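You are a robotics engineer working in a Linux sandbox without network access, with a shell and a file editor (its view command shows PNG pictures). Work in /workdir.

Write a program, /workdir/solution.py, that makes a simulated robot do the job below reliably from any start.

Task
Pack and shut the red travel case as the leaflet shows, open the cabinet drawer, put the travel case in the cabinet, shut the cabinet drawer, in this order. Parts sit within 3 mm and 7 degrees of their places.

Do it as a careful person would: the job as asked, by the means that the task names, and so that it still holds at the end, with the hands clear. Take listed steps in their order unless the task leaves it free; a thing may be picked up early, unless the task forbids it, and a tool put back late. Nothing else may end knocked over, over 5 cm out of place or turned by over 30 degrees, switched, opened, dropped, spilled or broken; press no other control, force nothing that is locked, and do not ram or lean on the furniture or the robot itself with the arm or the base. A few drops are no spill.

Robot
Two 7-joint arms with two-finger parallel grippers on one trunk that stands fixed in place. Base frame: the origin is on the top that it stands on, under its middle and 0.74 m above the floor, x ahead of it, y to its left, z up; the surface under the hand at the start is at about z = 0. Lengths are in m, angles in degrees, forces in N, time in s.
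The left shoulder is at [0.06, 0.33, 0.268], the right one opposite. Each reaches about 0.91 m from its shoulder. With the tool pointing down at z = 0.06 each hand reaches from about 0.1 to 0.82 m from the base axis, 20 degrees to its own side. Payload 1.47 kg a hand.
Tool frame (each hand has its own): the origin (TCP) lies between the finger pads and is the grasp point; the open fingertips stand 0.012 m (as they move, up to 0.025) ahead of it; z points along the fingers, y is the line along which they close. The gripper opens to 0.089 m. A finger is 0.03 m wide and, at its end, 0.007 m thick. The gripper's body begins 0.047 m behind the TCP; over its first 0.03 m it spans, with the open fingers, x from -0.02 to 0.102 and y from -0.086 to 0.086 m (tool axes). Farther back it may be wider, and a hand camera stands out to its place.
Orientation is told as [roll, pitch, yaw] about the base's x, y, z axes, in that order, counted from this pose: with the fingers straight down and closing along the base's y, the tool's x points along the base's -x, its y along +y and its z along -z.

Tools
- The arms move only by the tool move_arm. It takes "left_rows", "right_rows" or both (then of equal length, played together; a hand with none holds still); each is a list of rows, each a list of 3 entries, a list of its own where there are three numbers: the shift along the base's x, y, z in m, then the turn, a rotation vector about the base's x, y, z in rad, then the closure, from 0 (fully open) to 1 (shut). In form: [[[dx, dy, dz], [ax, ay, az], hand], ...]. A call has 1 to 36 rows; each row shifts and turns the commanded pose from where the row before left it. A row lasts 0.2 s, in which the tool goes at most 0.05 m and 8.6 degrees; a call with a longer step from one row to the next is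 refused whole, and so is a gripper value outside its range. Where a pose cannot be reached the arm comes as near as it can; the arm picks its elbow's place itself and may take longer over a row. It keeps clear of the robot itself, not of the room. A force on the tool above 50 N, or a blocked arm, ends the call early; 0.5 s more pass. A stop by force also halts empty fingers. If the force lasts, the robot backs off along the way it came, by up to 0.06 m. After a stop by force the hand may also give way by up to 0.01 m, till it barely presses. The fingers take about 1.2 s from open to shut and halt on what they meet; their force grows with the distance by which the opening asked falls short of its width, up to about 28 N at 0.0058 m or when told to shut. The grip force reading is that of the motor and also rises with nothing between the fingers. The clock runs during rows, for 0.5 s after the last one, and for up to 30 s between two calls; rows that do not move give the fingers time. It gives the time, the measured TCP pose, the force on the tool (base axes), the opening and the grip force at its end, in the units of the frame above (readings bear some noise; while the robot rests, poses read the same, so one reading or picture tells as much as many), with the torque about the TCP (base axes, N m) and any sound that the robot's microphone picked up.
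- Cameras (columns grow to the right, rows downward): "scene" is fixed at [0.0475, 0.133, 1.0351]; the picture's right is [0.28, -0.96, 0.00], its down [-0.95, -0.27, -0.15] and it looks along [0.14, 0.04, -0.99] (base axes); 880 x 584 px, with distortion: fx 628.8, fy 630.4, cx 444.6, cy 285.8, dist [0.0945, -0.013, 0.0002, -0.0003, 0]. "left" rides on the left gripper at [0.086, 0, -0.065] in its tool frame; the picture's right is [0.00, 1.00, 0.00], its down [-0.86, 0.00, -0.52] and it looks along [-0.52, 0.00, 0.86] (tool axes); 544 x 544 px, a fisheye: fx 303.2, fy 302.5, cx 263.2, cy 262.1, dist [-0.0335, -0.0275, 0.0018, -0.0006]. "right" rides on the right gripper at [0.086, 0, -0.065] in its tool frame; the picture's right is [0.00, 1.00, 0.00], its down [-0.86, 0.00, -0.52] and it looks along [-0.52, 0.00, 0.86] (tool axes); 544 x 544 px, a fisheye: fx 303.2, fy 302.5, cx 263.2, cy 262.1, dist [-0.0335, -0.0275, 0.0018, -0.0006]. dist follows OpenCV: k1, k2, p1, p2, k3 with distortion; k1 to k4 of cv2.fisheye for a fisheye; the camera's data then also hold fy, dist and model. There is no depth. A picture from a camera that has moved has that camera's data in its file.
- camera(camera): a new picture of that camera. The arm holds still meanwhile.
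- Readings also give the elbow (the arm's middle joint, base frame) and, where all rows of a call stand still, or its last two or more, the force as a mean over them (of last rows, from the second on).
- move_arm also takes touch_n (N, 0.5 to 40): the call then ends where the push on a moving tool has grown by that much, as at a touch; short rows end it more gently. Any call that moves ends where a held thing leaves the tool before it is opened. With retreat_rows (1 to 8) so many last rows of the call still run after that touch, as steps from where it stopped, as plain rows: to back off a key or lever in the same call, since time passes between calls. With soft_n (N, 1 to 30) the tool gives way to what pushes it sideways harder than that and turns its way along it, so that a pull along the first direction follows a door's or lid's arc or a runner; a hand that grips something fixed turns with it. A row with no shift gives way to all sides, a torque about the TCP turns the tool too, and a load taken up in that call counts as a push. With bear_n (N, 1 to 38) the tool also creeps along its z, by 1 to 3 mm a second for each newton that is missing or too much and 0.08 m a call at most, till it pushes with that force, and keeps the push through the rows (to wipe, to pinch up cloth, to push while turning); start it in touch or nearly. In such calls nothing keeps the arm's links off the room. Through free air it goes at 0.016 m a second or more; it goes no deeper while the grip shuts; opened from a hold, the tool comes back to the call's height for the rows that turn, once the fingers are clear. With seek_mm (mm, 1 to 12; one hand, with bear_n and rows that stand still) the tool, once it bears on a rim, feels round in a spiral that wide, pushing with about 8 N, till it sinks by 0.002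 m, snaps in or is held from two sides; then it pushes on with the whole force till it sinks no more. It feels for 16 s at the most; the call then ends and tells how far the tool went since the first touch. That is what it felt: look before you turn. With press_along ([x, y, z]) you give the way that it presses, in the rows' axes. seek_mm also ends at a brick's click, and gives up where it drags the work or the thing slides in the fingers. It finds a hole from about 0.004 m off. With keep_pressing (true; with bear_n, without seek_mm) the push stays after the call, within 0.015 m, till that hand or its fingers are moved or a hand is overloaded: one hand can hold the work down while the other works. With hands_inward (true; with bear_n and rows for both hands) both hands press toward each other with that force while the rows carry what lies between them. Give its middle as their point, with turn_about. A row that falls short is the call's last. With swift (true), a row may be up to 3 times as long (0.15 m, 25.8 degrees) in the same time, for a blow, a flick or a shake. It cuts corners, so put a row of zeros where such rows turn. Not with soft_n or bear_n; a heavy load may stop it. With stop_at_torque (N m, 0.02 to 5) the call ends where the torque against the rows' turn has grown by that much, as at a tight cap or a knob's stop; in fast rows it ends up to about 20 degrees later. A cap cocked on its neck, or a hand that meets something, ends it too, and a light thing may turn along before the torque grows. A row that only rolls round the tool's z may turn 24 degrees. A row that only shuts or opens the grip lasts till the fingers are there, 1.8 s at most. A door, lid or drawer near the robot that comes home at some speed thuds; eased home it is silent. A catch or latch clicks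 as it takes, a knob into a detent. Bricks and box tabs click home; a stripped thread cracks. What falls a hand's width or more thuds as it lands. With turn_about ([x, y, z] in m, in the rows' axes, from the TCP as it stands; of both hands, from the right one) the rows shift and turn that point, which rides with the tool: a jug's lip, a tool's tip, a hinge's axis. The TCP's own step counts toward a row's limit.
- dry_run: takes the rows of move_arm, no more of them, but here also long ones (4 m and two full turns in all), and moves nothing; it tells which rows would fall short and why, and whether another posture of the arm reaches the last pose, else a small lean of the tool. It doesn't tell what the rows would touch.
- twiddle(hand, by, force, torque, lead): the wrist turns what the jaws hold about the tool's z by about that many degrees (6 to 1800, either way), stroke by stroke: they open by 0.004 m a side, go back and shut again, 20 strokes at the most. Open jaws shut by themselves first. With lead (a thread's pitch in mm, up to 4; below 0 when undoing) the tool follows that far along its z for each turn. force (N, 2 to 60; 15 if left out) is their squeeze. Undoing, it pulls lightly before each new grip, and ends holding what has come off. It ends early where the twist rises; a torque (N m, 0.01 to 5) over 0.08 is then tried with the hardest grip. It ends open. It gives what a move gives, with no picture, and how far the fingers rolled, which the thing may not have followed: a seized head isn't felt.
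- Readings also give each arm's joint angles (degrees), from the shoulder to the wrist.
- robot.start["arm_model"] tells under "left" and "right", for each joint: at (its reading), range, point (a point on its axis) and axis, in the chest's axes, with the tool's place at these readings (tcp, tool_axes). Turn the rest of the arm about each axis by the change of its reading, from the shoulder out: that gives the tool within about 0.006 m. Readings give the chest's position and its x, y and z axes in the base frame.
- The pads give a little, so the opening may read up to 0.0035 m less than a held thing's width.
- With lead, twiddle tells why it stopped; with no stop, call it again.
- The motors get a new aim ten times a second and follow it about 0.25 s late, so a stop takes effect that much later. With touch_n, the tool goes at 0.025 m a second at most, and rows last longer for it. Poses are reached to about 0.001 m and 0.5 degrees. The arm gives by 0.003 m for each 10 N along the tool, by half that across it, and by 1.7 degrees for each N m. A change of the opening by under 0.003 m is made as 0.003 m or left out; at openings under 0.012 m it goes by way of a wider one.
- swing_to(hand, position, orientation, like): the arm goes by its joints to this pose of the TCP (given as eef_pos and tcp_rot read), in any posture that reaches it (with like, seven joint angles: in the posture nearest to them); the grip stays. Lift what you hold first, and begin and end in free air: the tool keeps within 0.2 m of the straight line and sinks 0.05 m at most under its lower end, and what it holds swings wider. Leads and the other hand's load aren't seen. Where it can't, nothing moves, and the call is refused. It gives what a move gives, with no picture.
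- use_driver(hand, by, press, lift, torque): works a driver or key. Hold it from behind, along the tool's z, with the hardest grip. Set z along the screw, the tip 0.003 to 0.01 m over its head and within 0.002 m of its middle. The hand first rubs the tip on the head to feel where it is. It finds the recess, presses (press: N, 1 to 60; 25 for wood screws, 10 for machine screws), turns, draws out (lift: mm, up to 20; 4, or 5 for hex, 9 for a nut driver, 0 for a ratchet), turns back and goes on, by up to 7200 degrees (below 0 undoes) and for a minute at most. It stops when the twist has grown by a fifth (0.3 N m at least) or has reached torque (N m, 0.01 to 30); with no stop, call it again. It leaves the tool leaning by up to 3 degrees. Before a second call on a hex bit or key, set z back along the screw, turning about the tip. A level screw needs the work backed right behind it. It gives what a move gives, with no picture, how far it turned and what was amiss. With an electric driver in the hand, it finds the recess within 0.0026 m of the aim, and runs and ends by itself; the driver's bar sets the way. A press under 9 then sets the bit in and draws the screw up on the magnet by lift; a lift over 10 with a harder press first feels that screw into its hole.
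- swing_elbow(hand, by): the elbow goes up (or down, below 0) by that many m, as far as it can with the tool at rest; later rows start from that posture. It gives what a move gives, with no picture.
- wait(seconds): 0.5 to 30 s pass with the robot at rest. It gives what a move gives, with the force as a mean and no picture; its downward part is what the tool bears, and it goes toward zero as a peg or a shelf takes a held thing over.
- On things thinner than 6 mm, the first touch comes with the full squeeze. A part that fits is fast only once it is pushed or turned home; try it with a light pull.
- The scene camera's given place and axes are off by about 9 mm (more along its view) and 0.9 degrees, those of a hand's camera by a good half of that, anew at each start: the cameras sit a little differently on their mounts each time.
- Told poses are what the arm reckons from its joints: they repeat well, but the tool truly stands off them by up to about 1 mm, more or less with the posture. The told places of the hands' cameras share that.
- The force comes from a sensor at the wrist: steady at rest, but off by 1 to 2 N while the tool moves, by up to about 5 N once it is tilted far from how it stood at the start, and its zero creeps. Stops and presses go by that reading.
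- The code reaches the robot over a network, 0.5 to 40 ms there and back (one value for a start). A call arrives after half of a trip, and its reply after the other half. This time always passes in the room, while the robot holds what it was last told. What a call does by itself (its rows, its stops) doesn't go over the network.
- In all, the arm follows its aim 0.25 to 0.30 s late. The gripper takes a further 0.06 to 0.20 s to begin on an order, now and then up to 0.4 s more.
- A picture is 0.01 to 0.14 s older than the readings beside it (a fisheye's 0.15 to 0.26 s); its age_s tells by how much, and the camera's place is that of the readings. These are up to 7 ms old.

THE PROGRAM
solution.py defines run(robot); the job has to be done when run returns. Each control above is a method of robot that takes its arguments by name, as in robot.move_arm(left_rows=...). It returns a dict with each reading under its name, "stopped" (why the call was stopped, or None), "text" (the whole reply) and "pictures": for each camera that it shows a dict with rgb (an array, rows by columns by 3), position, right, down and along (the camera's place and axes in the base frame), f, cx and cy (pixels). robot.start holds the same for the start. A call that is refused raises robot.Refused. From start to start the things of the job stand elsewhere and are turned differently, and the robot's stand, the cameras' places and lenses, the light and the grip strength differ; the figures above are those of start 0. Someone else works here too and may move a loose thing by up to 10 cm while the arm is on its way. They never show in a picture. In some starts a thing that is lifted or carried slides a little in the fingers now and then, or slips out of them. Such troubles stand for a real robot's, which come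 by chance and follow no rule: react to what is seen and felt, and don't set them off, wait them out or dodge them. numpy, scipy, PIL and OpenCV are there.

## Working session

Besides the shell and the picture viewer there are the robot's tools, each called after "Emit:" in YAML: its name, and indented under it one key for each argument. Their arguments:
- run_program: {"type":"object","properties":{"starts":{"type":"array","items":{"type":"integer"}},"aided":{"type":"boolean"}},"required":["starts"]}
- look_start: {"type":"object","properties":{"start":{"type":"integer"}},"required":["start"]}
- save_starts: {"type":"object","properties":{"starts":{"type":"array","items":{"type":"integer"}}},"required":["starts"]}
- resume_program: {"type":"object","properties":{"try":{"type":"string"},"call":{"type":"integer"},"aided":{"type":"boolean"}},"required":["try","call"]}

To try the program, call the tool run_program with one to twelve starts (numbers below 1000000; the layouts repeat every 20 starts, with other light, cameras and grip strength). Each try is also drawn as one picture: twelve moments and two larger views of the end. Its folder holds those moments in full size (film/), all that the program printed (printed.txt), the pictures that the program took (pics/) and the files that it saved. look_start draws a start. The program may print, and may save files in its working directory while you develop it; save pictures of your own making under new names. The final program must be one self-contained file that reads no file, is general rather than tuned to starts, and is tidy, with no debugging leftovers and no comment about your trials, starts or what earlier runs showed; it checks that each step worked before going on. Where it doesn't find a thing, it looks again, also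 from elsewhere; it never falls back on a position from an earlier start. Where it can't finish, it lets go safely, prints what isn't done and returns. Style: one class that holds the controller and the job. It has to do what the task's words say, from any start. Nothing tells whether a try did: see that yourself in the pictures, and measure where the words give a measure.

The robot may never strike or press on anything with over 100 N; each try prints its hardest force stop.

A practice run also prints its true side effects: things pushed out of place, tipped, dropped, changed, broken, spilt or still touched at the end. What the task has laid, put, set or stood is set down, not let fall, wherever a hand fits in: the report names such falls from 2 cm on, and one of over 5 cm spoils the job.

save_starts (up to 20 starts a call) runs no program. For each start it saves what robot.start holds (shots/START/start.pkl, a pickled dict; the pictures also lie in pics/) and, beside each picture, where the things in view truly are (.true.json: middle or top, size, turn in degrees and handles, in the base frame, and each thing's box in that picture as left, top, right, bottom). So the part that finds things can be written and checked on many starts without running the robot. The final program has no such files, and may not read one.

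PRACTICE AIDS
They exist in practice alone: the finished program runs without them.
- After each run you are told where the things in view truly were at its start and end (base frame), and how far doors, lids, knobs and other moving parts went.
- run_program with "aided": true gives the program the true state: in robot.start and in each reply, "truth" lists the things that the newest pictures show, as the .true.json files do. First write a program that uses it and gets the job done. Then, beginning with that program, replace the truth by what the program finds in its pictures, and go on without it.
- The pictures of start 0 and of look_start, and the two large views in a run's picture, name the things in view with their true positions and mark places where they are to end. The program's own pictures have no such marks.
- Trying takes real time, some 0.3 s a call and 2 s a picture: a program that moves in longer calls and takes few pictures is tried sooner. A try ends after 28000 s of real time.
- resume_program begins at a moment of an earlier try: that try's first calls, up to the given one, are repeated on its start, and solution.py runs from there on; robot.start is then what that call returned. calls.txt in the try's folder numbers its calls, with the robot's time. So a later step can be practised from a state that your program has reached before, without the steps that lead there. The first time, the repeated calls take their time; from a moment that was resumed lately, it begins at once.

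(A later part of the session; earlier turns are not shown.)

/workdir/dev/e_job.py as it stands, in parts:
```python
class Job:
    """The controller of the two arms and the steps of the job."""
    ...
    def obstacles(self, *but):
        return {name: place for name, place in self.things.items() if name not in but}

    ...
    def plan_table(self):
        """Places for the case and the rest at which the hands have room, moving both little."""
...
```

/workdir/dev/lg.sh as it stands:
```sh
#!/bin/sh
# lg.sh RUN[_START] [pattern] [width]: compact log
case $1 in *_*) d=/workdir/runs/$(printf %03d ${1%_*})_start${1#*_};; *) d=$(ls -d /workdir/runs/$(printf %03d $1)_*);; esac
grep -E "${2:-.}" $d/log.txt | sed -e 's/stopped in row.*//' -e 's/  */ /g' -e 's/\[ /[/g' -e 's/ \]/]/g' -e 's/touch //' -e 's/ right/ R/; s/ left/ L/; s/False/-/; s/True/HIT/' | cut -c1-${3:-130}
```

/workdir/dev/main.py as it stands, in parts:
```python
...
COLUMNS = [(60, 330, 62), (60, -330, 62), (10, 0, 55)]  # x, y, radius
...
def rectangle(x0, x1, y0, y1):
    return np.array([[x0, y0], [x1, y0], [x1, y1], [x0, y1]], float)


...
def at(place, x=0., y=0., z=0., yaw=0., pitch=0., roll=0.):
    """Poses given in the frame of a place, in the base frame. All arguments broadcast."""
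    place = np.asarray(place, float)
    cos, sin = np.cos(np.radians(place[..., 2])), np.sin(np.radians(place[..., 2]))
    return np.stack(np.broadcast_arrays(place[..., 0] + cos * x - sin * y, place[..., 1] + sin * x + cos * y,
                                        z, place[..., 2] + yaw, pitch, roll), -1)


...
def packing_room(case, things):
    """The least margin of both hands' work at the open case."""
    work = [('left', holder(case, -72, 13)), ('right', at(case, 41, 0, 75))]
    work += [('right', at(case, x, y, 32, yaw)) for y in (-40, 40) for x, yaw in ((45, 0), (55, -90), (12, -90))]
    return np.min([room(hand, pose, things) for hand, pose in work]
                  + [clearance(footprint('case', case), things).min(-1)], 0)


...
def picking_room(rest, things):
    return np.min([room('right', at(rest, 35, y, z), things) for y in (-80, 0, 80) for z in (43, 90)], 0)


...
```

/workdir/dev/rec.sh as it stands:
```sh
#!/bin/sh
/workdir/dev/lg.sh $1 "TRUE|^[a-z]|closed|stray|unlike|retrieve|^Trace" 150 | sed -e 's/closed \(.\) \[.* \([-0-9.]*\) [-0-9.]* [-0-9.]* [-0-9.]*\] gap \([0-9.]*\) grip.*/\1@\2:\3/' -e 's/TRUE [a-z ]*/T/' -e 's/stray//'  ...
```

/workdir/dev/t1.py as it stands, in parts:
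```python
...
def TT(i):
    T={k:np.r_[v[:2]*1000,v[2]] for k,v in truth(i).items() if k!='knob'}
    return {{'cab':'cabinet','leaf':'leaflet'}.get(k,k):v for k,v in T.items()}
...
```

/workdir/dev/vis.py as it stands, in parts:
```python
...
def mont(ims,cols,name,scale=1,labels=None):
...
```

```bash
cd /workdir && dev/rec.sh 66_17 | head -70; echo ------; dev/lg.sh 66_17 | head -70; ls runs/066_start17 runs/066_start17/film; cat dev/shim.py
```

```text
 R@33.6:6.8 R@32.3:40.1 R@34.5:6.8 make room to work: the R arm stopped: make room to work: the fingers met something on the way down make room to work: the fingers met something on the way down make room to work: the fingers met something on the way down R@35.1:7.2 R@81.5:0.0 T[331. 90. 2.] 93.0 tilt 180 R@82.6:0.0 100 [449. -186.1 -215.8 0. 0.] 0.17 100 [335.9 -191.1 -48.3 19.6 -0.5] 0.00 100 [421.9 -290.2 -97.9 8.6 -0.1] 0.46 10 [422.1 -290. -97.4 6.7 0.] 0.57 T[331. 90. 2.] 93.0 tilt 180 R@32.1:9.1 
pack the cuticle pusher: the grip missed the cuticle pusher T[331. 90. 2.] 93.0 tilt 180 R@81.6:0.0 100 [424.3 -290.7 -95.8 8.8 -0.1] 0.58 10 [424.1 -293.2 -96.8 6.7 0.] 0.57 T[331. 90. 2.] 93.0 tilt 180 R@32.2:9.1 
pack the cuticle pusher: the grip missed the cuticle pusher T[331. 90. 2.] 93.0 tilt 180 R@82.5:0.0 100 [427.6 -290.9 -95. 8.9 -0.1] 0.57 10 [427.1 -293.7 -95.7 6.7 0.] 0.55 T[331. 90. 2.] 93.0 tilt 180 R@32.:9.1 
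pack the cuticle pusher: the grip missed the cuticle pusher T[331. 90. 2.] 93.0 tilt 180 R@81.1:0.0 100 [430.8 -296. -94.5 6.7 0.] 0.56 10 [430.3 -295.5 -95.3 6.7 0.] 0.56 T[331. 90. 2.] 93.0 tilt 180 R@32.1:9.1 
pack the cuticle pusher: the grip missed the cuticle pusher T[331. 90. 2.] 93.0 tilt 180 R@82.1:0.0 100 [432.1 -295.1 -94.3 9.8 0.1] 0.57 10 [432.2 -295.2 -94.6 6.7 0.] 0.57 T[331. 90. 2.] 93.0 tilt 180 R@32.3:9.1 
pack the cuticle pusher: the grip missed the cuticle pusher T[331. 90. 2.] 93.0 tilt 180 R@81.4:0.0 100 [434.7 -295. -93.7 9.7 0.1] 0.57 10 [434.3 -295.8 -94. 6.7 0.] 0.57 T[331. 90. 2.] 93.0 tilt 180 R@32.2:9.1 
pack the cuticle pusher: the grip missed the cuticle pusher 
------
== 0 find the things call 0 t=0 real 0
 swing R [69 -36 -54 115 -28 87 -157] [37 -48 2 142 -8 74 41] 
 pic 1 R [300.1 -170.3 330. 180. 15.2 0.] j [37 -48 2 142 -8 74 41] t=7
 match case [220. -73. -2.] d [73. -180. 88.] 0.74
 match case [219. -70. -1.] d [70. -181. 89.] 0.83
 match rest [298.6 -236.2 -124.5] d [236.2 -101.4 -34.5] 0.41
 match rest [297.4 -235.8 -125.] d [235.8 -102.6 -35.] 0.58
 match cabinet [450. 80. -90.] d [-80. 50. 0.] 0.85
 match cabinet [448. 80. -90.] d [-80. 48. 0.] 0.91
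 match leaflet [676. -204. -89.5] d [204. 276. 0.5] 0.56
 match leaflet [660. -198. -90.] d [198. 260. 0.] 0.36
 swing L [40 -6 1 107 0 79 -138] [22 -58 1 147 -5 77 23] 
 pic 2 L [299.9 249.6 330.2 -179.9 15. -0.1] j [22 -58 1 147 -5 77 23] t=17
 match case [221. -73. -2.] d [73. -179. 88.] 0.71
 match case [224. -74. -1.5] d [74. -176. 88.5] 0.70
 match rest [300. -236. -125.] d [236. -100. -35.] 0.41
 match rest [304.8 -236.6 -125.] d [236.6 -95.2 -35.] 0.53
 match cabinet [452. 82. -90.] d [-82. 52. 0.] 0.85
 match cabinet [456. 84. -90.] d [-84. 56. 0.] 0.95
 match leaflet [676. -204. -89.5] d [204. 276. 0.5] 0.56
 match leaflet [282. 53.6 -26.] d [-53.6 -118. 64.] 0.17
== 1 calibrate the R hand's camera call 8 t=17 real 25
 pic 3 R [229. -131. 112.3 -79.9 17.7 0.2] j [68 -48 -39 175 -21 38 -46] t=38
 match case [224.8 -79.1 -1.] d [6. -9. 0.] 0.90
 fit case (array([225.5, -77.9, -1.7]), 128)
 pic 4 R [206.5 -10.6 102.6 156.9 5.8 0.] j [51 -10 16 151 -4 39 94] t=44
 match case [219.8 -69.7 -1.7] d [-6. 8. 0.] 0.90
 fit case (array([216.9, -70.8, -1.9]), 128)
 pic 5 R [163.8 -111.2 102.4 156.9 5.8 0.] j [58 -36 12 171 2 45 90] t=48
 match case [218.7 -71.6 -1.7] d [-7. 6. 0.] 0.93
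 fit case (array([218.1, -72.1, -1.8]), 127)
 pic 6 R [209.6 -101.4 171.3 -123.7 5.7 -0.1] j [72 -44 -16 163 -14 54 11] t=54
 match case [220.5 -77.7 -1.7] d [-5. 0. 0.] 0.91
 fit case (array([220.8, -79. , -1.8]), 128)
 pic 7 R [232.6 -160.5 91.7 -43.5 17.9 0.] j [85 -55 -66 167 -39 54 -75] t=60
 match case [227.5 -78.9 -1.7] d [2. -1. 0.] 0.89
 fit case (array([227.2, -76.2, -1.7]), 124)
 swing R [84 -57 -62 166 -36 58 -74] [57 -37 -30 168 0 49 -103] 
 pic 8 R [309. -80.9 91.5 -43.3 18. 0.1] j [74 -7 -37 149 20 41 -115] t=65
 match case [229.6 -76. -1.7] d [4. 2. 0.] 0.91
 fit case (array([228.5, -74.5, -1.8]), 128)
 pic 9 R [223.3 -117.2 87.5 -93.1 0. 0.1] j [55 -26 -3 167 -2 38 -32] t=70
 match case [223.5 -79.8 -1.7] d [-2. -2. 0.] 0.94
 fit case (array([224.4, -79.8, -1.9]), 128)
 solve [223.5 -73.1 -1.3] [-1.67, -4.39, -5.9, 0.11, 0.75, -0.29] 0.23
== 2 make room to work call 42 t=70 real 57
 pic 10 R [293.6 -297.8 151.5 -93.4 18.1 0.] j [27 -55 -38 168 -15 59 -75] t=76
 match rest [303.4 -241.2 -124.5] d [1. 8. 0.5] 0.74
 plan_table (array([430., -260., -130.]), array([263.4, -141.2, -124.5]))
 pic 11 R [259.9 -122.7 81.2 -53.3 18.2 0.] j [73 -24 -41 165 3 34 -95] t=84
 match case [223.5 -73.1 -1.3] d [0. 0. 0.] 1.01
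 fit case (array([223.3, -73. , -1.2]), 128)
 R - [228. -73.6 33.3 -1.4 0.2 -0.1] off [-0.3 -0.5 -0.7] F [0.3 0.1 0.3] gap 26.0 
 closed R [228. -73.5 33.6 -1.4 0.2 -0.2] gap 6.8 grip 22.8 F [-0.1 0.1 1.5]
 R HIT [246.9 37.1 33.6 -130. 0.2 0.] off [0.1 0.9 1.6] F [0. 0.1 1.5] gap 6.8 
 MOVED caset [7 163 0] -129
 pic 12 R [249.9 -20.9 81.1 -90.1 18. 0.] j [95 -14 -43 162 5 13 -42] t=108
 match case [252.8 42.6 -130.] d [-3. 1. 0.] 0.98
 fit case (array([251.9, 42.5, -129.7]), 115)
 pic 13 R [304. -302.9 152.2 -89.9 18.1 0.2] j [42 -62 -52 164 -30 63 -67] t=113
 match rest [303.4 -241.2 -124.5] d [-0. 0. 0.] 0.74
 swing R [42 -62 -52 164 -30 63 -67] [6 -42 -15 166 8 57 -99] 
 R - [388.3 -299.5 32.2 -34.5 0.4 -0.1] off [0. 0. 0.2] F [0.6 0.3 -0.3] gap 61.9 
 closed R [388. -299.6 32.3 -34.5 0.4 -0.2] gap 40.1 grip 23.1 F [0.2 0.2 0.4]
 R - [347.4 -199. 32.4 -34.4 0.4 -0.2] off [-0.9 0.5 0.4] F [0.4 -0.6 0.1] gap 40.1 
 MOVED pushk [-41 102 0] 0; pickb [-40 102 0] 0; filep [-40 102 0] 0; clipf [-41 100 0] 0; twees [-40 102 0] 0; clipt [-40 102 0] 
 pic 14 R [313.5 -175.3 152.1 -34.4 18.3 0.2] j [34 -20 -13 150 12 60 -130] t=135
 match rest [262.3 -139.2 -123.5] d [-1. -2. 1.] 0.74
 pic 15 R [311.8 27.5 82.2 -14.5 18.2 0.1] j [47 12 0 126 20 50 -132] t=140
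 match case [251.9 42.5 -129.7] d [-0. 0. 0.] 1.01
runs/066_start17:
calls.txt
film
film.png
log.txt
marks.txt
pics
printed.txt
solution.py
states.txt
v001.pkl
v002.pkl
v003.pkl
v004.pkl
v005.pkl
v006.pkl
v007.pkl
v008.pkl
v009.pkl
v010.pkl
v011.pkl
v012.pkl
v013.pkl
v014.pkl
v015.pkl
v016.pkl
v017.pkl
v018.pkl
v019.pkl
v020.pkl
v021.pkl
v022.pkl
v023.pkl
v024.pkl
v025.pkl
v026.pkl
v027.pkl
v028.pkl
v029.pkl
v030.pkl
v031.pkl
v032.pkl
v033.pkl
v034.pkl
v035.pkl
v036.pkl
v037.pkl
v038.pkl
v039.pkl
v040.pkl
v041.pkl
v042.pkl
v043.pkl
v044.pkl
v045.pkl
v046.pkl
v047.pkl
v048.pkl
v049.pkl
v050.pkl
v051.pkl
v052.pkl
v053.pkl
v054.pkl
v055.pkl
v056.pkl
v057.pkl
v058.pkl
v059.pkl
v060.pkl
v061.pkl
v062.pkl
v063.pkl
v064.pkl
v065.pkl
v066.pkl
v067.pkl
v068.pkl
v069.pkl
v070.pkl
v071.pkl
v072.pkl
v073.pkl
v074.pkl
v075.pkl
v076.pkl
v077.pkl
v078.pkl
v079.pkl
v080.pkl
v081.pkl
v082.pkl
v083.pkl
v084.pkl
v085.pkl
v086.pkl
v087.pkl
v088.pkl
v089.pkl
v090.pkl
v091.pkl
v092.pkl
v093.pkl
v094.pkl
v095.pkl
v096.pkl
v097.pkl
v098.pkl
v099.pkl

runs/066_start17/film:
00_0s.png
01_43s.png
02_65s.png
03_99s.png
04_147s.png
05_187s.png
06_268s.png
07_336s.png
08_463s.png
09_638s.png
10_708s.png
11_815s.png


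import pickle, time as _time, traceback
np.set_printoptions(precision=1, suppress=True, linewidth=200)
_match, _solve, _fit = match, solve, fit
def match(views, name, centre, reach, spread, base=0.):
    r = _match(views, name, centre, reach, spread, base)
    print('    match', name, r[0], 'd', np.r_[local(np.asarray(centre), r[0]), r[0][2] - centre[2]], '%.2f' % r[1])
    if 'n' in views[-1]:
        with open('marks.txt', 'a') as f: f.write(repr((views[-1]['n'], name, r[0].tolist(), float(base), float(r[1]), views[-1]['mount'].tolist())) + '\n')
    return r
def solve(views, *a):
    r = _solve(views, *a)
    if len(views) > 1: print('    solve', r[0], r[1].round(2).tolist(), '%.2f' % r[2])
    return r
def fit(view, name, place, freedom=0):
    r = _fit(view, name, place, freedom)
    print('    fit', name, r and (r[0], len(r[1][0])))
    return r
_stray = find_stray
def find_stray(views, tool, centre, reach, *a):
    r = _stray(views, tool, centre, reach, *a); print('    stray', reach, r[0], '%.2f' % r[1]); return r
_unl = unlikeness
def unlikeness(*a):
    r = _unl(*a); print('   unlike %.3f' % r); return r
class Counting:
    def __init__(s, r): s.r = r; s.n = 0; s.start = s.last = r.start; s.Refused = r.Refused
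    def __getattr__(s, k):
        def f(**a):
            s.n += 1
            try: r = getattr(s.r, k)(**a)
            except s.Refused as e: print('    REFUSED', k, str(e)[:200]); raise
            if k == 'dry_run' and 'short' in r['text']: print('    DRY', r['text'].replace('\n', ' ')[:700])
            if k == 'swing_to': print('    swing', a['hand'], np.int32(s.last[a['hand'] + '_joint angles']), np.int32(r[a['hand'] + '_joint angles']), r['stopped'] or '')
            if 'left_joint angles' in r: s.last = r
            return r
        return f
RESUME = None
class Dbg(Job):
    n = first = 0
    def truth(self, reply):
        t = reply.get('truth')
        if t:
            moved = []
            for x in (t['things'] if isinstance(t, dict) else t):
                o = self.T.get(x['name']); self.T[x['name']] = x
                if o and 'centre' in x and 'elastic' not in x['name'] and 'lid' not in x['name']:
                    d = 1000 * (np.array(x['centre']) - o['centre']); a = wrap(x.get('yaw', 0) - o.get('yaw', 0))
                    if np.linalg.norm(d) > 3 or abs(a) > 3: moved.append('%s %s %d' % (x['name'].split()[-1][:4] + x['name'][0], np.int32(d.round()), a))
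            if moved: print('    MOVED', '; '.join(moved))
    def picture(self, hand):
        self.readings = self.robot.wait(seconds=.6)
        reply = self.robot.camera(camera=hand); self.truth(reply)
        p = reply['pictures'][hand]; Dbg.n += 1
        v = make_view(p, self.pose(hand), self.gap(hand), self.mount[hand]); v['n'] = Dbg.n
        pickle.dump(({k: x for k, x in p.items() if k != 'rgb'}, cv2.imencode('.jpg', p['rgb'], [1, 97, cv2.IMWRITE_JPEG_SAMPLING_FACTOR, cv2.IMWRITE_JPEG_SAMPLING_FACTOR_444])[1], self.pose(hand), self.gap(hand), self.mount[hand], dict(self.things), dict(self.T)), open('v%03d.pkl' % Dbg.n, 'wb'))
        print('  pic', Dbg.n, hand, self.pose(hand), 'j', np.int32(self.readings[hand + '_joint angles']), 't=%.0f' % self.readings['time'])
        return v
    def move(self, hand, poses, pace=45., touch=None):
        r = super().move(hand, poses, pace, touch)
        snd = [l for l in self.readings['text'].split('\n') if 'sound' in l or 'thud' in l or 'click' in l]
        if touch or snd or False:
            c = self.things.get('case', self.things.get('shut case')); p = self.pose(hand)
            print('    touch', hand, r, p, 'off', p[:3] - np.atleast_2d(poses)[-1][:3], 'F', np.array(self.readings[hand + '_ft_force']), 'gap %.1f' % self.gap(hand), snd or '', str(self.readings['stopped'])[:60] if r and VERB else '')
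        return r
    def lie_of(self, view, tool):
        T = {k: v for k, v in self.T.items()}
        t = [v for k, v in T.items() if k.endswith(tool.name)]; c = T.get('travel case')
        if t and c:
            g = lambda v: np.r_[1000 * np.array(v['centre'][:2]), v['yaw']]
            try: h = shifted(g(c), 0, 29.3); print('    true lie', np.r_[local(h, g(t[0])), wrap(g(t[0])[2] - h[2])])
            except Exception as e: print('    ', t, e)
        return super().lie_of(view, tool)
    def tr(self, tool):
        for k, v in self.T.items():
            if k.endswith(tool.name): print('   TRUE', tool.name, 1000 * np.array(v['centre']), v['yaw'], 'tilt', v.get('tilt'))
    def inspect(self, tool):
        r = super().inspect(tool); self.tr(tool); return r
    def find(self, tool):
        r = super().find(tool); self.tr(tool); return r
    def reaches(self, hand, poses):
        r = super().reaches(hand, poses)
        if not r: print('    dry run fails', hand, poses[0], poses[-1])
        return r
    def fingers(self, hand, gap):
        was = self.opening[hand]; r = super().fingers(hand, gap)
        if gap == 0 and was != 0: print('    closed', hand, self.pose(hand), 'gap %.1f' % r, 'grip', self.readings[hand + '_grasp_force'], 'F', np.array(self.readings[hand + '_ft_force']))
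        return r
    def run(self):
        self.T = {}; self.robot = Counting(self.robot)
        if RESUME:
            self.robot.n, self.first, state = RESUME; self.__dict__.update(pickle.loads(state))
            self.lost = []
            if getattr(self, 'home', None) is not None: self.homes['rest'] = self.home
        for name in SHOW:
            def wrapped(*a, _f=getattr(self, name), _n=name):
                r = _f(*a); print('  ' + _n, getattr(a[-1], 'name', '') if a else '', r); return r
            setattr(self, name, wrapped)
        super().run()
    def steps(self):
        def wrap_step(index, name, step):
            def f():
                state = {k: v for k, v in self.__dict__.items() if k not in ['robot', 'readings', 'T', 'first'] + SHOW}
                with open('states.txt', 'a') as o: o.write(repr((self.robot.n, index, pickle.dumps(state))) + '\n')
                print('==', index, name, 'call', self.robot.n, 't=%.0f' % self.readings['time'], 'real %.0f' % (_time.time() - T0)); step()
                if name.startswith('feel'): print('  level', self.level)
            return name, f
        return [wrap_step(i, *s) for i, s in enumerate(super().steps())][self.first:STOP]
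SHOW = ['find', 'retrieve', 'drag', 'plan_table', 'tip_in_hand', 'lie_of', 'sight_case', 'make_room_for_lid', 'press_lid', 'stroke']
def run(robot):
    global T0; T0 = _time.time()
    import sys, io
    log = open('log.txt', 'w'); out = sys.stdout
    class Tee:
        line = ''
        def write(s, t):
            log.write(t); log.flush(); s.line += t
            if s.line.endswith('\n'):
                if not s.line.startswith((' ', '==')): out.write(s.line)
                s.line = ''
        def flush(s): pass
    sys.stdout = Tee()
    try: Dbg(robot).run()
    finally: sys.stdout = out
```

```bash
cd /workdir && dev/lg.sh 66_17 | sed -n 68,110p; cat runs/066_start17/printed.txt | head -20; grep -n "held thing" -B6 -A10 runs/066_start17/log.txt | cut -c1-250 | head -60; sed -n 60,85p runs/066_start17/calls.txt
```

```text
 match rest [262.3 -139.2 -123.5] d [-1. -2. 1.] 0.74
 pic 15 R [311.8 27.5 82.2 -14.5 18.2 0.1] j [47 12 0 126 20 50 -132] t=140
 match case [251.9 42.5 -129.7] d [-0. 0. 0.] 1.01
 fit case (array([251.5, 42.3, -129.7]), 123)
 R - [249. 39. 34.3 -129.6 -0.1 0.2] off [0.6 0.5 0.3] F [0.7 0. 0.1] gap 26.4 
 closed R [249. 39. 34.5 -129.6 -0.1 0.2] gap 6.8 grip 22.5 F [0.4 -0.1 0.6]
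make room to work: the R arm stopped: 
== 2 make room to work call 100 t=158 real 113
 MOVED caset [33 -87 4] 31; pushk [110 204 -18] -143; filep [62 79 -6] 49
 pic 16 R [285.6 -196.5 151.8 -68.1 18. 0.1] j [58 -49 -43 163 -16 55 -76] t=163
 match rest [262.6 -140.6 -123.] d [1. 1. 0.5] 0.77
 plan_table (array([430., -260., -130.]), array([262.6, -140.6, -123.]))
 pic 17 R [349.8 -141.8 81.5 -68.1 18. 0.1] j [89 -19 -67 155 0 32 -89] t=170
 match case [290. -30.6 -99.7] d [-19.9 -62.2 28.5] 0.82
 fit case (array([290.1, -31.3, -99.9]), 114)
 swing R [81 -24 -59 154 -4 37 -84] [42 -13 -17 153 21 40 -103] 
 pic 18 R [331.3 -77.1 231.7 -48. 18. -0.1] j [46 -17 -12 135 15 65 -104] t=176
 match case [291.1 -31.5 -98.9] d [-0. 1. 1.] 0.82
 fit case (array([291.1, -31.6, -98.8]), 128)
 pic 19 R [331.9 -78.1 82.2 -48.1 18. -0.1] j [48 -1 -12 146 27 41 -118] t=181
 match case [291.2 -30.6 -98.8] d [-1. 0. 0.] 0.81
 fit case (array([291.3, -30.5, -99.1]), 94)
 R HIT [285. -67.8 37.2 -99.1 -0.2 -0.2] off [-0.3 0.2 3.2] F [0.3 0.3 0.8] gap 26.0 
make room to work: the fingers met something on the way down
 swing L [-2 -26 -47 116 -19 82 17] [0 -46 0 142 0 68 0] 
 swing R [43 -26 4 125 2 81 -33] [0 -46 0 142 0 68 0] 
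== 2 make room to work call 127 t=195 real 135
 MOVED filep [2 0 0] 4
 pic 20 R [273.6 -201.3 151.7 -79.6 17.9 0.2] j [37 -48 -22 169 1 53 -79] t=208
 match rest [261.7 -140. -123.] d [0. -1. 0.] 0.83
 plan_table (array([410., -260., -130.]), array([261.7, -140. , -123.]))
 pic 21 R [322.4 -84.2 81.9 -59.8 17.8 0.1] j [65 -6 -29 151 26 34 -105] t=216
 match case [291.3 -30.5 -99.1] d [-0. 0. 0.] 0.79
 fit case (array([292. , -30.1, -98.9]), 90)
 R HIT [286.7 -67.4 36.6 -98.8 -0.1 0.] off [0.5 0.3 2.6] F [0.2 0.2 0.5] gap 26.0 
make room to work: the fingers met something on the way down
== 2 make room to work call 143 t=222 real 148
 MOVED filep [3 2 -1] 1
 pic 22 R [273.2 -200.6 151.4 -79. 18. 0.1] j [46 -51 -31 169 -8 53 -72] t=226
 match rest [262.6 -140.6 -123.] d [-0. 1. 0.] 0.84
 plan_table (array([430., -260., -130.]), array([262.6, -140.6, -123.]))
 pic 23 R [323.6 -83.4 82. -58.7 18.2 0.1] j [83 -8 -48 151 22 34 -104] t=233
 match case [294.3 -28.5 -98.9] d [-2. 2. 0.] 0.79
make room to work: the right arm stopped: stopped in row 16 (right hand): the held thing left the tool; the commanded pose is now the measured one
make room to work: the fingers met something on the way down
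make room to work: the fingers met something on the way down
make room to work: the fingers met something on the way down
pack the cuticle pusher: the grip missed the cuticle pusher
pack the cuticle pusher: the grip missed the cuticle pusher
pack the cuticle pusher: the grip missed the cuticle pusher
pack the cuticle pusher: the grip missed the cuticle pusher
pack the cuticle pusher: the grip missed the cuticle pusher
pack the cuticle pusher: the grip missed the cuticle pusher
Not done: pack the cuticle pusher, pack the ear pick, pack the nail file, pack the fingernail clipper, pack the toenail clipper, pack the tweezers, shut the case, clear the drawer's way, open the drawer, put the case in the drawer, shut the drawer, tidy up
68-    match rest [ 262.3 -139.2 -123.5] d [-1. -2.  1.] 0.74
69-  pic 15 right [311.8  27.5  82.2 -14.5  18.2   0.1] j [  47   12    0  126   20   50 -132] t=140
70-    match case [ 251.9   42.5 -129.7] d [-0.  0.  0.] 1.01
71-    fit case (array([ 251.5,   42.3, -129.7]), 123)
72-    touch right False [ 249.    39.    34.3 -129.6   -0.1    0.2] off [0.6 0.5 0.3] F [0.7 0.  0.1] gap 26.4  
73-    closed right [ 249.    39.    34.5 -129.6   -0.1    0.2] gap 6.8 grip 22.5 F [ 0.4 -0.1  0.6]
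74:make room to work: the right arm stopped: stopped in row 16 (right hand): the held thing left the tool; the commanded pose is now the measured one
75-== 2 make room to work call 100 t=158 real 113
76-    MOVED caset [ 33 -87   4] 31; pushk [110 204 -18] -143; filep [62 79 -6] 49
77-  pic 16 right [ 285.6 -196.5  151.8  -68.1   18.     0.1] j [ 58 -49 -43 163 -16  55 -76] t=163
78-    match rest [ 262.6 -140.6 -123. ] d [1.  1.  0.5] 0.77
79-  plan_table  (array([ 430., -260., -130.]), array([ 262.6, -140.6, -123. ]))
80-  pic 17 right [ 349.8 -141.8   81.5  -68.1   18.     0.1] j [ 89 -19 -67 155   0  32 -89] t=170
81-    match case [290.  -30.6 -99.7] d [-19.9 -62.2  28.5] 0.82
82-    fit case (array([290.1, -31.3, -99.9]), 114)
83-    swing right [ 81 -24 -59 154  -4  37 -84] [  42  -13  -17  153   21   40 -103] 
84-  pic 18 right [331.3 -77.1 231.7 -48.   18.   -0.1] j [  46  -17  -12  135   15   65 -104] t=176
60 101.6 s move_arm
61 102.8 s move_arm
62 104.3 s move_arm
63 104.5 s dry_run
64 106.7 s move_arm
65 107.8 s wait
66 107.8 s camera
67 108.4 s dry_run
68 111.4 s move_arm
69 112.2 s move_arm
70 113.3 s wait
71 113.3 s camera
72 114.4 s move_arm
73 115.9 s swing_to
74 116.1 s dry_run
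75 119.1 s move_arm
76 120.4 s move_arm
77 122.4 s move_arm
78 123.7 s move_arm
79 129.3 s move_arm
80 130.4 s move_arm
81 132.0 s move_arm
82 132.2 s dry_run
83 134.2 s move_arm
84 135.3 s wait
85 135.3 s camera
```

View /workdir/runs/066_start17/film.png

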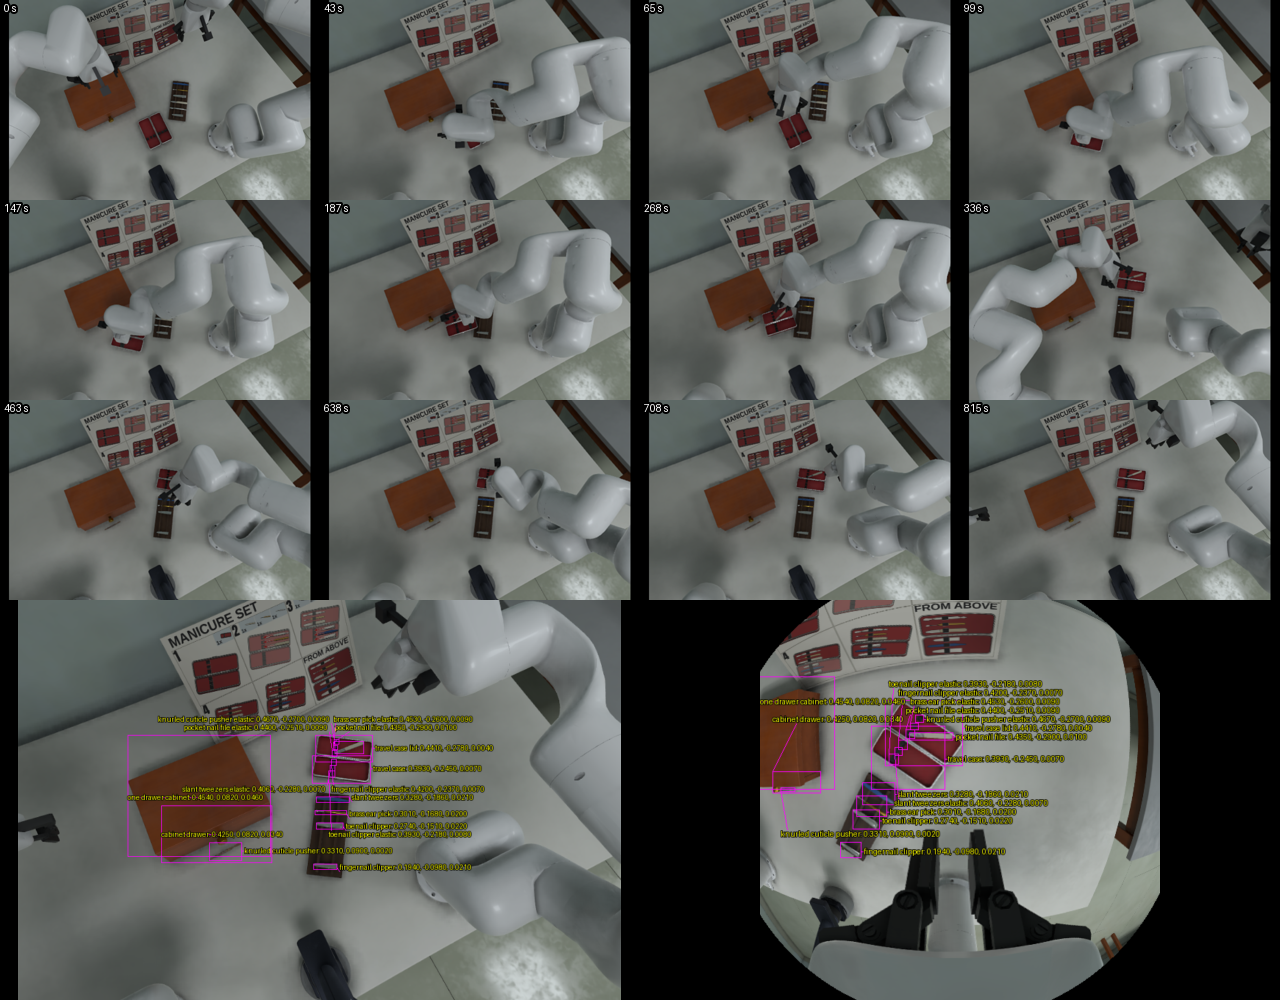

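```bash
cd /workdir && cat dev/t6.py dev/t1.py dev/lay.py dev/mk.sh dev/lg.sh dev/rs.py dev/x_droptest.py; sed -n 1,8p dev/sub.py
```

```text
exec(open('dev/t1.py').read())
for i in (range(20) if len(sys.argv)<2 else map(int,sys.argv[1:])):
    T=TT(i); T['drawer']=T['cabinet']; j=Job.__new__(Job); j.things=T
    t=time.time(); case,rest=j.plan_table(); T['case'],T['rest']=case,rest; cab=T['cabinet']
    o=j.obstacles('case'); lim=min(135,drawer_limit(cab))
    s='%2d case %s rest %s pack %d lid L%d R%d lim %d'%(i,np.int32(case).tolist(),np.int32(rest).tolist(),packing_room(case,o),lid_room('left',case,o),lid_room('right',case,o),lim)
    o=j.obstacles('case','drawer')
    for out,goal in ((0,lim),(lim,0)):
        s+=' |'
        for _ in range(3):
            st=drawer_strokes(cab,out,goal,o)
            if not st: s+=' STUCK'; break
            h,p,g,w,out=st[0]; s+=' %s%s%d(%d,%d)'%(h[0],'k' if w>20 else 'p',out,p[0,4],p[0,5])
            if abs(out-goal)<1: break
    b=berth_in_drawer(cab,lim); o=j.obstacles('case','drawer','cabinet')
    print(s,'| put',[int(body_room(h,b,23.5,o)) for h in SIDE],'%.0fs'%(time.time()-t))
import sys,time; sys.path.insert(0,'dev')
exec(''.join(open('dev/%s.py'%n).read() for n in ('a_head','b_geo','c_vis','d_plan','e_job')))
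from vis import load,mont
from lay import truth
np.set_printoptions(precision=2,suppress=True,linewidth=200)
def TT(i):
    T={k:np.r_[v[:2]*1000,v[2]] for k,v in truth(i).items() if k!='knob'}
    return {{'cab':'cabinet','leaf':'leaflet'}.get(k,k):v for k,v in T.items()}
def V(f,mount=np.zeros(6),h='right'):
    d=load('runs/%s.pkl'%f); s=d['state']
    return make_view(d['pic'],np.r_[1000*np.array(s[h+'_eef_pos']),s[h+'_tcp_rot'][::-1]],1000*s[h+'_finger_gap'],np.array(mount,float))
def draw(v,name,place,base=0,im=None,S=1):
    if im is None: im=cv2.resize(v['rgb']*(.6+.4*v['seen'][...,None]),None,fx=S,fy=S,interpolation=cv2.INTER_CUBIC).clip(0,255).astype(np.uint8)
    for c,z,polys,w,rim in PATTERNS[name][1]:
        for p in polys:
            q=np.vstack([np.linspace(a,b,6) for a,b in zip(p,np.roll(p,-1,0))])
            cv2.polylines(im,[np.int32(16*((project(v,at(place,q[:,0],q[:,1],base+z)[:,:3])+.5)*S-.5))],True,(0,255,0),1,cv2.LINE_AA,4)
    return im
import json,pickle,numpy as np
def truth(i):
    T={}
    for c in ['scene','left','right']:
        for t in json.load(open(f'/workdir/shots/{i}/pics/000_{c}.true.json'))['things']: T[t['name']]=t
    R=lambda a: np.array([[np.cos(np.radians(a)),-np.sin(np.radians(a))],[np.sin(np.radians(a)),np.cos(np.radians(a))]])
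    o={}
    c=T['travel case']; o['case']=np.r_[c['centre'][:2]+R(c['yaw'])@[0,.0293],c['yaw']]
    c=T['pocket nail file']; o['rest']=np.r_[c['centre'][:2]+R(c['yaw'])@[0,.016],c['yaw']]
    d=T['cabinet drawer']; ax=np.array(d['axis'][:2]); ax/=np.linalg.norm(ax)
    if 'one drawer cabinet' in T: c=T['one drawer cabinet']; o['cab']=np.r_[c['centre'][:2],c['yaw']]
    else: o['cab']=np.r_[np.array(d['handles'][0][:2])-ax*.111,np.degrees(np.arctan2(ax[1],ax[0]))%360-270]
    o['knob']=np.array(d['handles'][0])
    if 'manicure leaflet' in T: c=T['manicure leaflet']; o['leaf']=np.r_[c['centre'][:2],c['yaw']]
    return o
if __name__=='__main__':
    import cv2,sys
    sys.path.insert(0,'dev'); from vis import mont
    ims=[]
    for i in range(20):
        o=truth(i); im=np.full((270,350,3),255,np.uint8); S=330
        px=lambda P: np.int32(np.c_[180-np.atleast_2d(P)[:,1]*S,250-np.atleast_2d(P)[:,0]*S])
        def box(p,x0,x1,y0,y1,col,f=True):
            a=np.radians(p[2]); R=np.array([[np.cos(a),-np.sin(a)],[np.sin(a),np.cos(a)]])
            q=px(np.array([[x0,y0],[x1,y0],[x1,y1],[x0,y1]])@R.T+p[:2])
            cv2.fillPoly(im,[q],col) if f else cv2.polylines(im,[q],True,col)
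        for v in np.arange(-.5,.8,.1): cv2.line(im,tuple(px([v,-1])[0]),tuple(px([v,1])[0]),(225,225,225)); cv2.line(im,tuple(px([-1,v])[0]),tuple(px([1,v])[0]),(225,225,225))
        box(o['case'],-.07,.07,-.057,.057,(200,0,0)); box(o['case'],-.027,-.017,-.057,.057,(0,0,0))
        box(o['rest'],-.04,.04,-.1,.1,(90,50,30)); box(o['cab'],-.129,.129,-.0935,.0935,(220,120,30)); box(o['cab'],-.12,.12,-.0935-.135,0,(220,120,30),False)
        if 'leaf' in o: box(o['leaf'],-.21,.21,-.0965,.0965,(160,160,160))
        for c,r in (([0,0],.05),([.06,.33],.065),([.06,-.33],.065)): cv2.circle(im,tuple(px(c)[0]),int(r*S),(0,0,0))
        cv2.putText(im,str(i),(3,20),0,.7,(0,0,0),2); cv2.rectangle(im,(0,0),(349,269),(0,0,0)); ims.append(im)
    mont(ims,5,'v/a.png')
#!/bin/sh
# mk.sh final | mk.sh [STOP] [extra.py]
cd /workdir; cat dev/a_head.py dev/b_geo.py dev/c_vis.py dev/d_plan.py dev/e_job.py > dev/main.py
if [ "$1" = final ]; then cp dev/main.py solution.py; else (cat dev/main.py dev/shim.py; echo "STOP = ${1:-99}; VERB = True"; [ -n "$2" ] && cat $2) > solution.py; fi
python -c "import ast;ast.parse(open('solution.py').read())"
#!/bin/sh
# lg.sh RUN[_START] [pattern] [width]: compact log
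case $1 in *_*) d=/workdir/runs/$(printf %03d ${1%_*})_start${1#*_};; *) d=$(ls -d /workdir/runs/$(printf %03d $1)_*);; esac
grep -E "${2:-.}" $d/log.txt | sed -e 's/stopped in row.*//' -e 's/  */ /g' -e 's/\[ /[/g' -e 's/ \]/]/g' -e 's/touch //' -e 's/ right/ R/; s/ left/ L/; s/False/-/; s/True/HIT/' | cut -c1-${3:-130}
# rs.py RUN STEP [STOP] [nth]: build solution.py to resume RUN at the start of STEP; prints try name and call
import sys,glob,os
a=sys.argv[1].split('_'); run=glob.glob('/workdir/runs/%03d_start%s'%(int(a[0]),a[1] if len(a)>1 else '*'))[0]
st=[eval(l) for l in open(run+'/states.txt')]; st=[s for s in st if s[1]==int(sys.argv[2])][int(sys.argv[4]) if len(sys.argv)>4 else 0]
open('/tmp/res.py','w').write('RESUME = %r\n'%(st,)+(open('/workdir/dev/extra.py').read() if os.path.exists('/workdir/dev/extra.py') else ''))
os.system('/workdir/dev/mk.sh %s /tmp/res.py'%(sys.argv[3] if len(sys.argv)>3 else 99)); print(os.path.basename(run),st[0])
_lay = Job.lay
def lay(self, tool):
    i = TOOLS.index(tool)
    if i in DROPS:
        share, roll, pitch, goal = DROPS.pop(i)
        goal = at(self.things['case'], *(goal or (68, -28.8, 64)))
        a = self.aim['right'].copy(); goal[3] = a[3] + wrap(goal[3] - a[3]); goal[4:] = pitch, roll
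        goal = a + share * (goal - a); goal[4:] = pitch, roll
        self.move('right', goal, 35); self.fingers('right', 30); self.lose('right'); self.fingers('right', 0)
        raise Setback('TEST drop')
    if PUT: _lay(self, tool)
    else: self.put_on_rest(tool, tool.grip[0]); self.inspect(tool)
Dbg.lay = lay
PUT = False
if not PUT: Dbg.push_home = lambda self, tool: None
DROPS = {2: (.55, 0, 0, None), 3: (.5, 0, 0, None), 4: (.45, 0, 0, None), 5: (.6, 0, 0, None)}
def sub(f,a,b,n=1):
    f='/workdir/dev/'+{'a':'a_head','b':'b_geo','c':'c_vis','d':'d_plan','e':'e_job'}.get(f,f)+'.py'
    s=open(f).read(); assert a in s,(f,a); assert n==0 or s.count(a)==1,('many',f,a); open(f,'w').write(s.replace(a,b))
def between(f,a,b,new):
    f='/workdir/dev/'+{'a':'a_head','b':'b_geo','c':'c_vis','d':'d_plan','e':'e_job'}.get(f,f)+'.py'
    s=open(f).read(); i=s.index(a); j=s.index(b,i+1) if b else len(s); open(f,'w').write(s[:i]+new+s[j:])
```

```bash
cd /workdir && cat > dev/t13.py <<'E'
exec(open('dev/t1.py').read())
ims=[]
for i in (range(20) if len(sys.argv)<2 else map(int,sys.argv[1:])):
    T=TT(i); T['drawer']=T['cabinet']; j=Job.__new__(Job); j.things=dict(T)
    t=time.time(); case,rest=j.plan_table()
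    im=np.full((270,350,3),255,np.uint8); S=.4
    px=lambda P: np.int32(np.c_[190-np.atleast_2d(P)[:,1]*S,255-np.atleast_2d(P)[:,0]*S])
    def box(p,x0,x1,y0,y1,col,f=True):
        q=px(at(p,*rectangle(x0,x1,y0,y1).T)); cv2.fillPoly(im,[q],col) if f else cv2.polylines(im,[q],True,col,2)
    box(T['case'],-70,70,-57,57,(230,120,120)); box(T['rest'],-40,40,-100,100,(150,130,110)); box(T['cabinet'],-129,129,-94,94,(220,120,30)); box(T['cabinet'],-120,120,-229,0,(220,120,30),False)
    if 'leaflet' in T: box(T['leaflet'],-210,210,-97,97,(160,160,160))
    box(case,-70,70,-57,57,(200,0,0),False); box(rest,-40,40,-100,100,(0,0,0),False)
    for x,y,r in COLUMNS: cv2.circle(im,tuple(px([x,y])[0]),int(r*S),(0,0,0))
    cv2.putText(im,str(i),(3,20),0,.7,(0,0,0),2); cv2.rectangle(im,(0,0),(349,269),(0,0,0)); ims.append(im)
    o={**j.obstacles('case'),'rest':rest}
    print(i,'case',np.int32(T['case']),np.int32(case),'rest',np.int32(T['rest']),np.int32(rest),'pack %d pick %d'%(packing_room(case,o),picking_room(rest,j.obstacles('case','rest'))),'%.0fs'%(time.time()-t))
mont(ims,5,'v/a.png')
E
python dev/t13.py
```

```text
0 case [149 108 154] [ 310   80 -130] rest [ 186  -74 -118] [ 246  -94 -118] pack 35 pick 31 4s
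1 case [345 -36 -35] [ 370  -20 -140] rest [ 281 -226  -59] [ 321 -246  -39] pack 24 pick 24 4s
2 case [265  45  86] [ 330    0 -140] rest [ 311 -219  -81] [ 351 -219  -61] pack 32 pick 27 4s
3 case [311  46   7] [ 290   40 -140] rest [ 354 -171 -121] [ 354 -171 -121] pack 40 pick 44 4s
4 case [215 115 -26] [270  80 -90] rest [ 297 -103 -111] [ 297 -103 -111] pack 25 pick 44 4s
5 case [354 -40   7] [ 350  -40 -140] rest [ 348 -208  -91] [ 368 -208  -91] pack 27 pick 30 4s
6 case [408 -40  -4] [ 350 -140 -140] rest [ 357 -297  -81] [ 357 -297  -81] pack 31 pick 10 4s
7 case [221 -42  84] [ 330 -180 -110] rest [ 160 -183  -89] [220 -43 -69] pack 23 pick 29 4s
8 case [332 -19 -74] [ 270   40 -130] rest [ 281 -195  -83] [ 321 -155 -103] pack 27 pick 22 3s
9 case [ 324 -168   95] [ 310 -140 -120] rest [ 147 -192  -90] [207 -32 -50] pack 31 pick 21 3s
10 case [410 -54   6] [ 190  -60 -110] rest [ 395 -186  -95] [ 395 -186  -95] pack 22 pick 44 4s
11 case [340 -39 -41] [ 330 -160 -120] rest [ 228 -226  -96] [ 328 -346  -56] pack 26 pick 25 4s
12 case [ 419 -113 -122] [ 350 -120 -140] rest [ 355 -291  -82] [ 355 -291  -82] pack 26 pick 7 4s
13 case [217  13   0] [ 350  -40 -140] rest [ 407 -215  -95] [ 407 -215  -95] pack 39 pick 26 4s
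14 case [416 -95 136] [ 330  -80 -100] rest [ 437 -289 -126] [ 437 -289 -126] pack 24 pick 44 4s
15 case [ 266  -31 -152] [ 330 -180 -130] rest [ 192 -194  -72] [232 -54 -52] pack 28 pick 23 4s
16 case [322   6 -14] [ 370 -200 -120] rest [ 223 -222  -58] [263 -82 -38] pack 22 pick 29 4s
17 case [221 -73  -1] [ 430 -260 -130] rest [ 301 -242 -124] [ 281 -142 -124] pack 22 pick 29 4s
18 case [145 -53 146] [ 250 -100 -140] rest [ 165 -196  -88] [ 325 -236  -28] pack 23 pick 39 3s
19 case [280 -91 -21] [ 230   60 -110] rest [ 260 -259  -86] [ 260 -139 -126] pack 27 pick 24 3s
```

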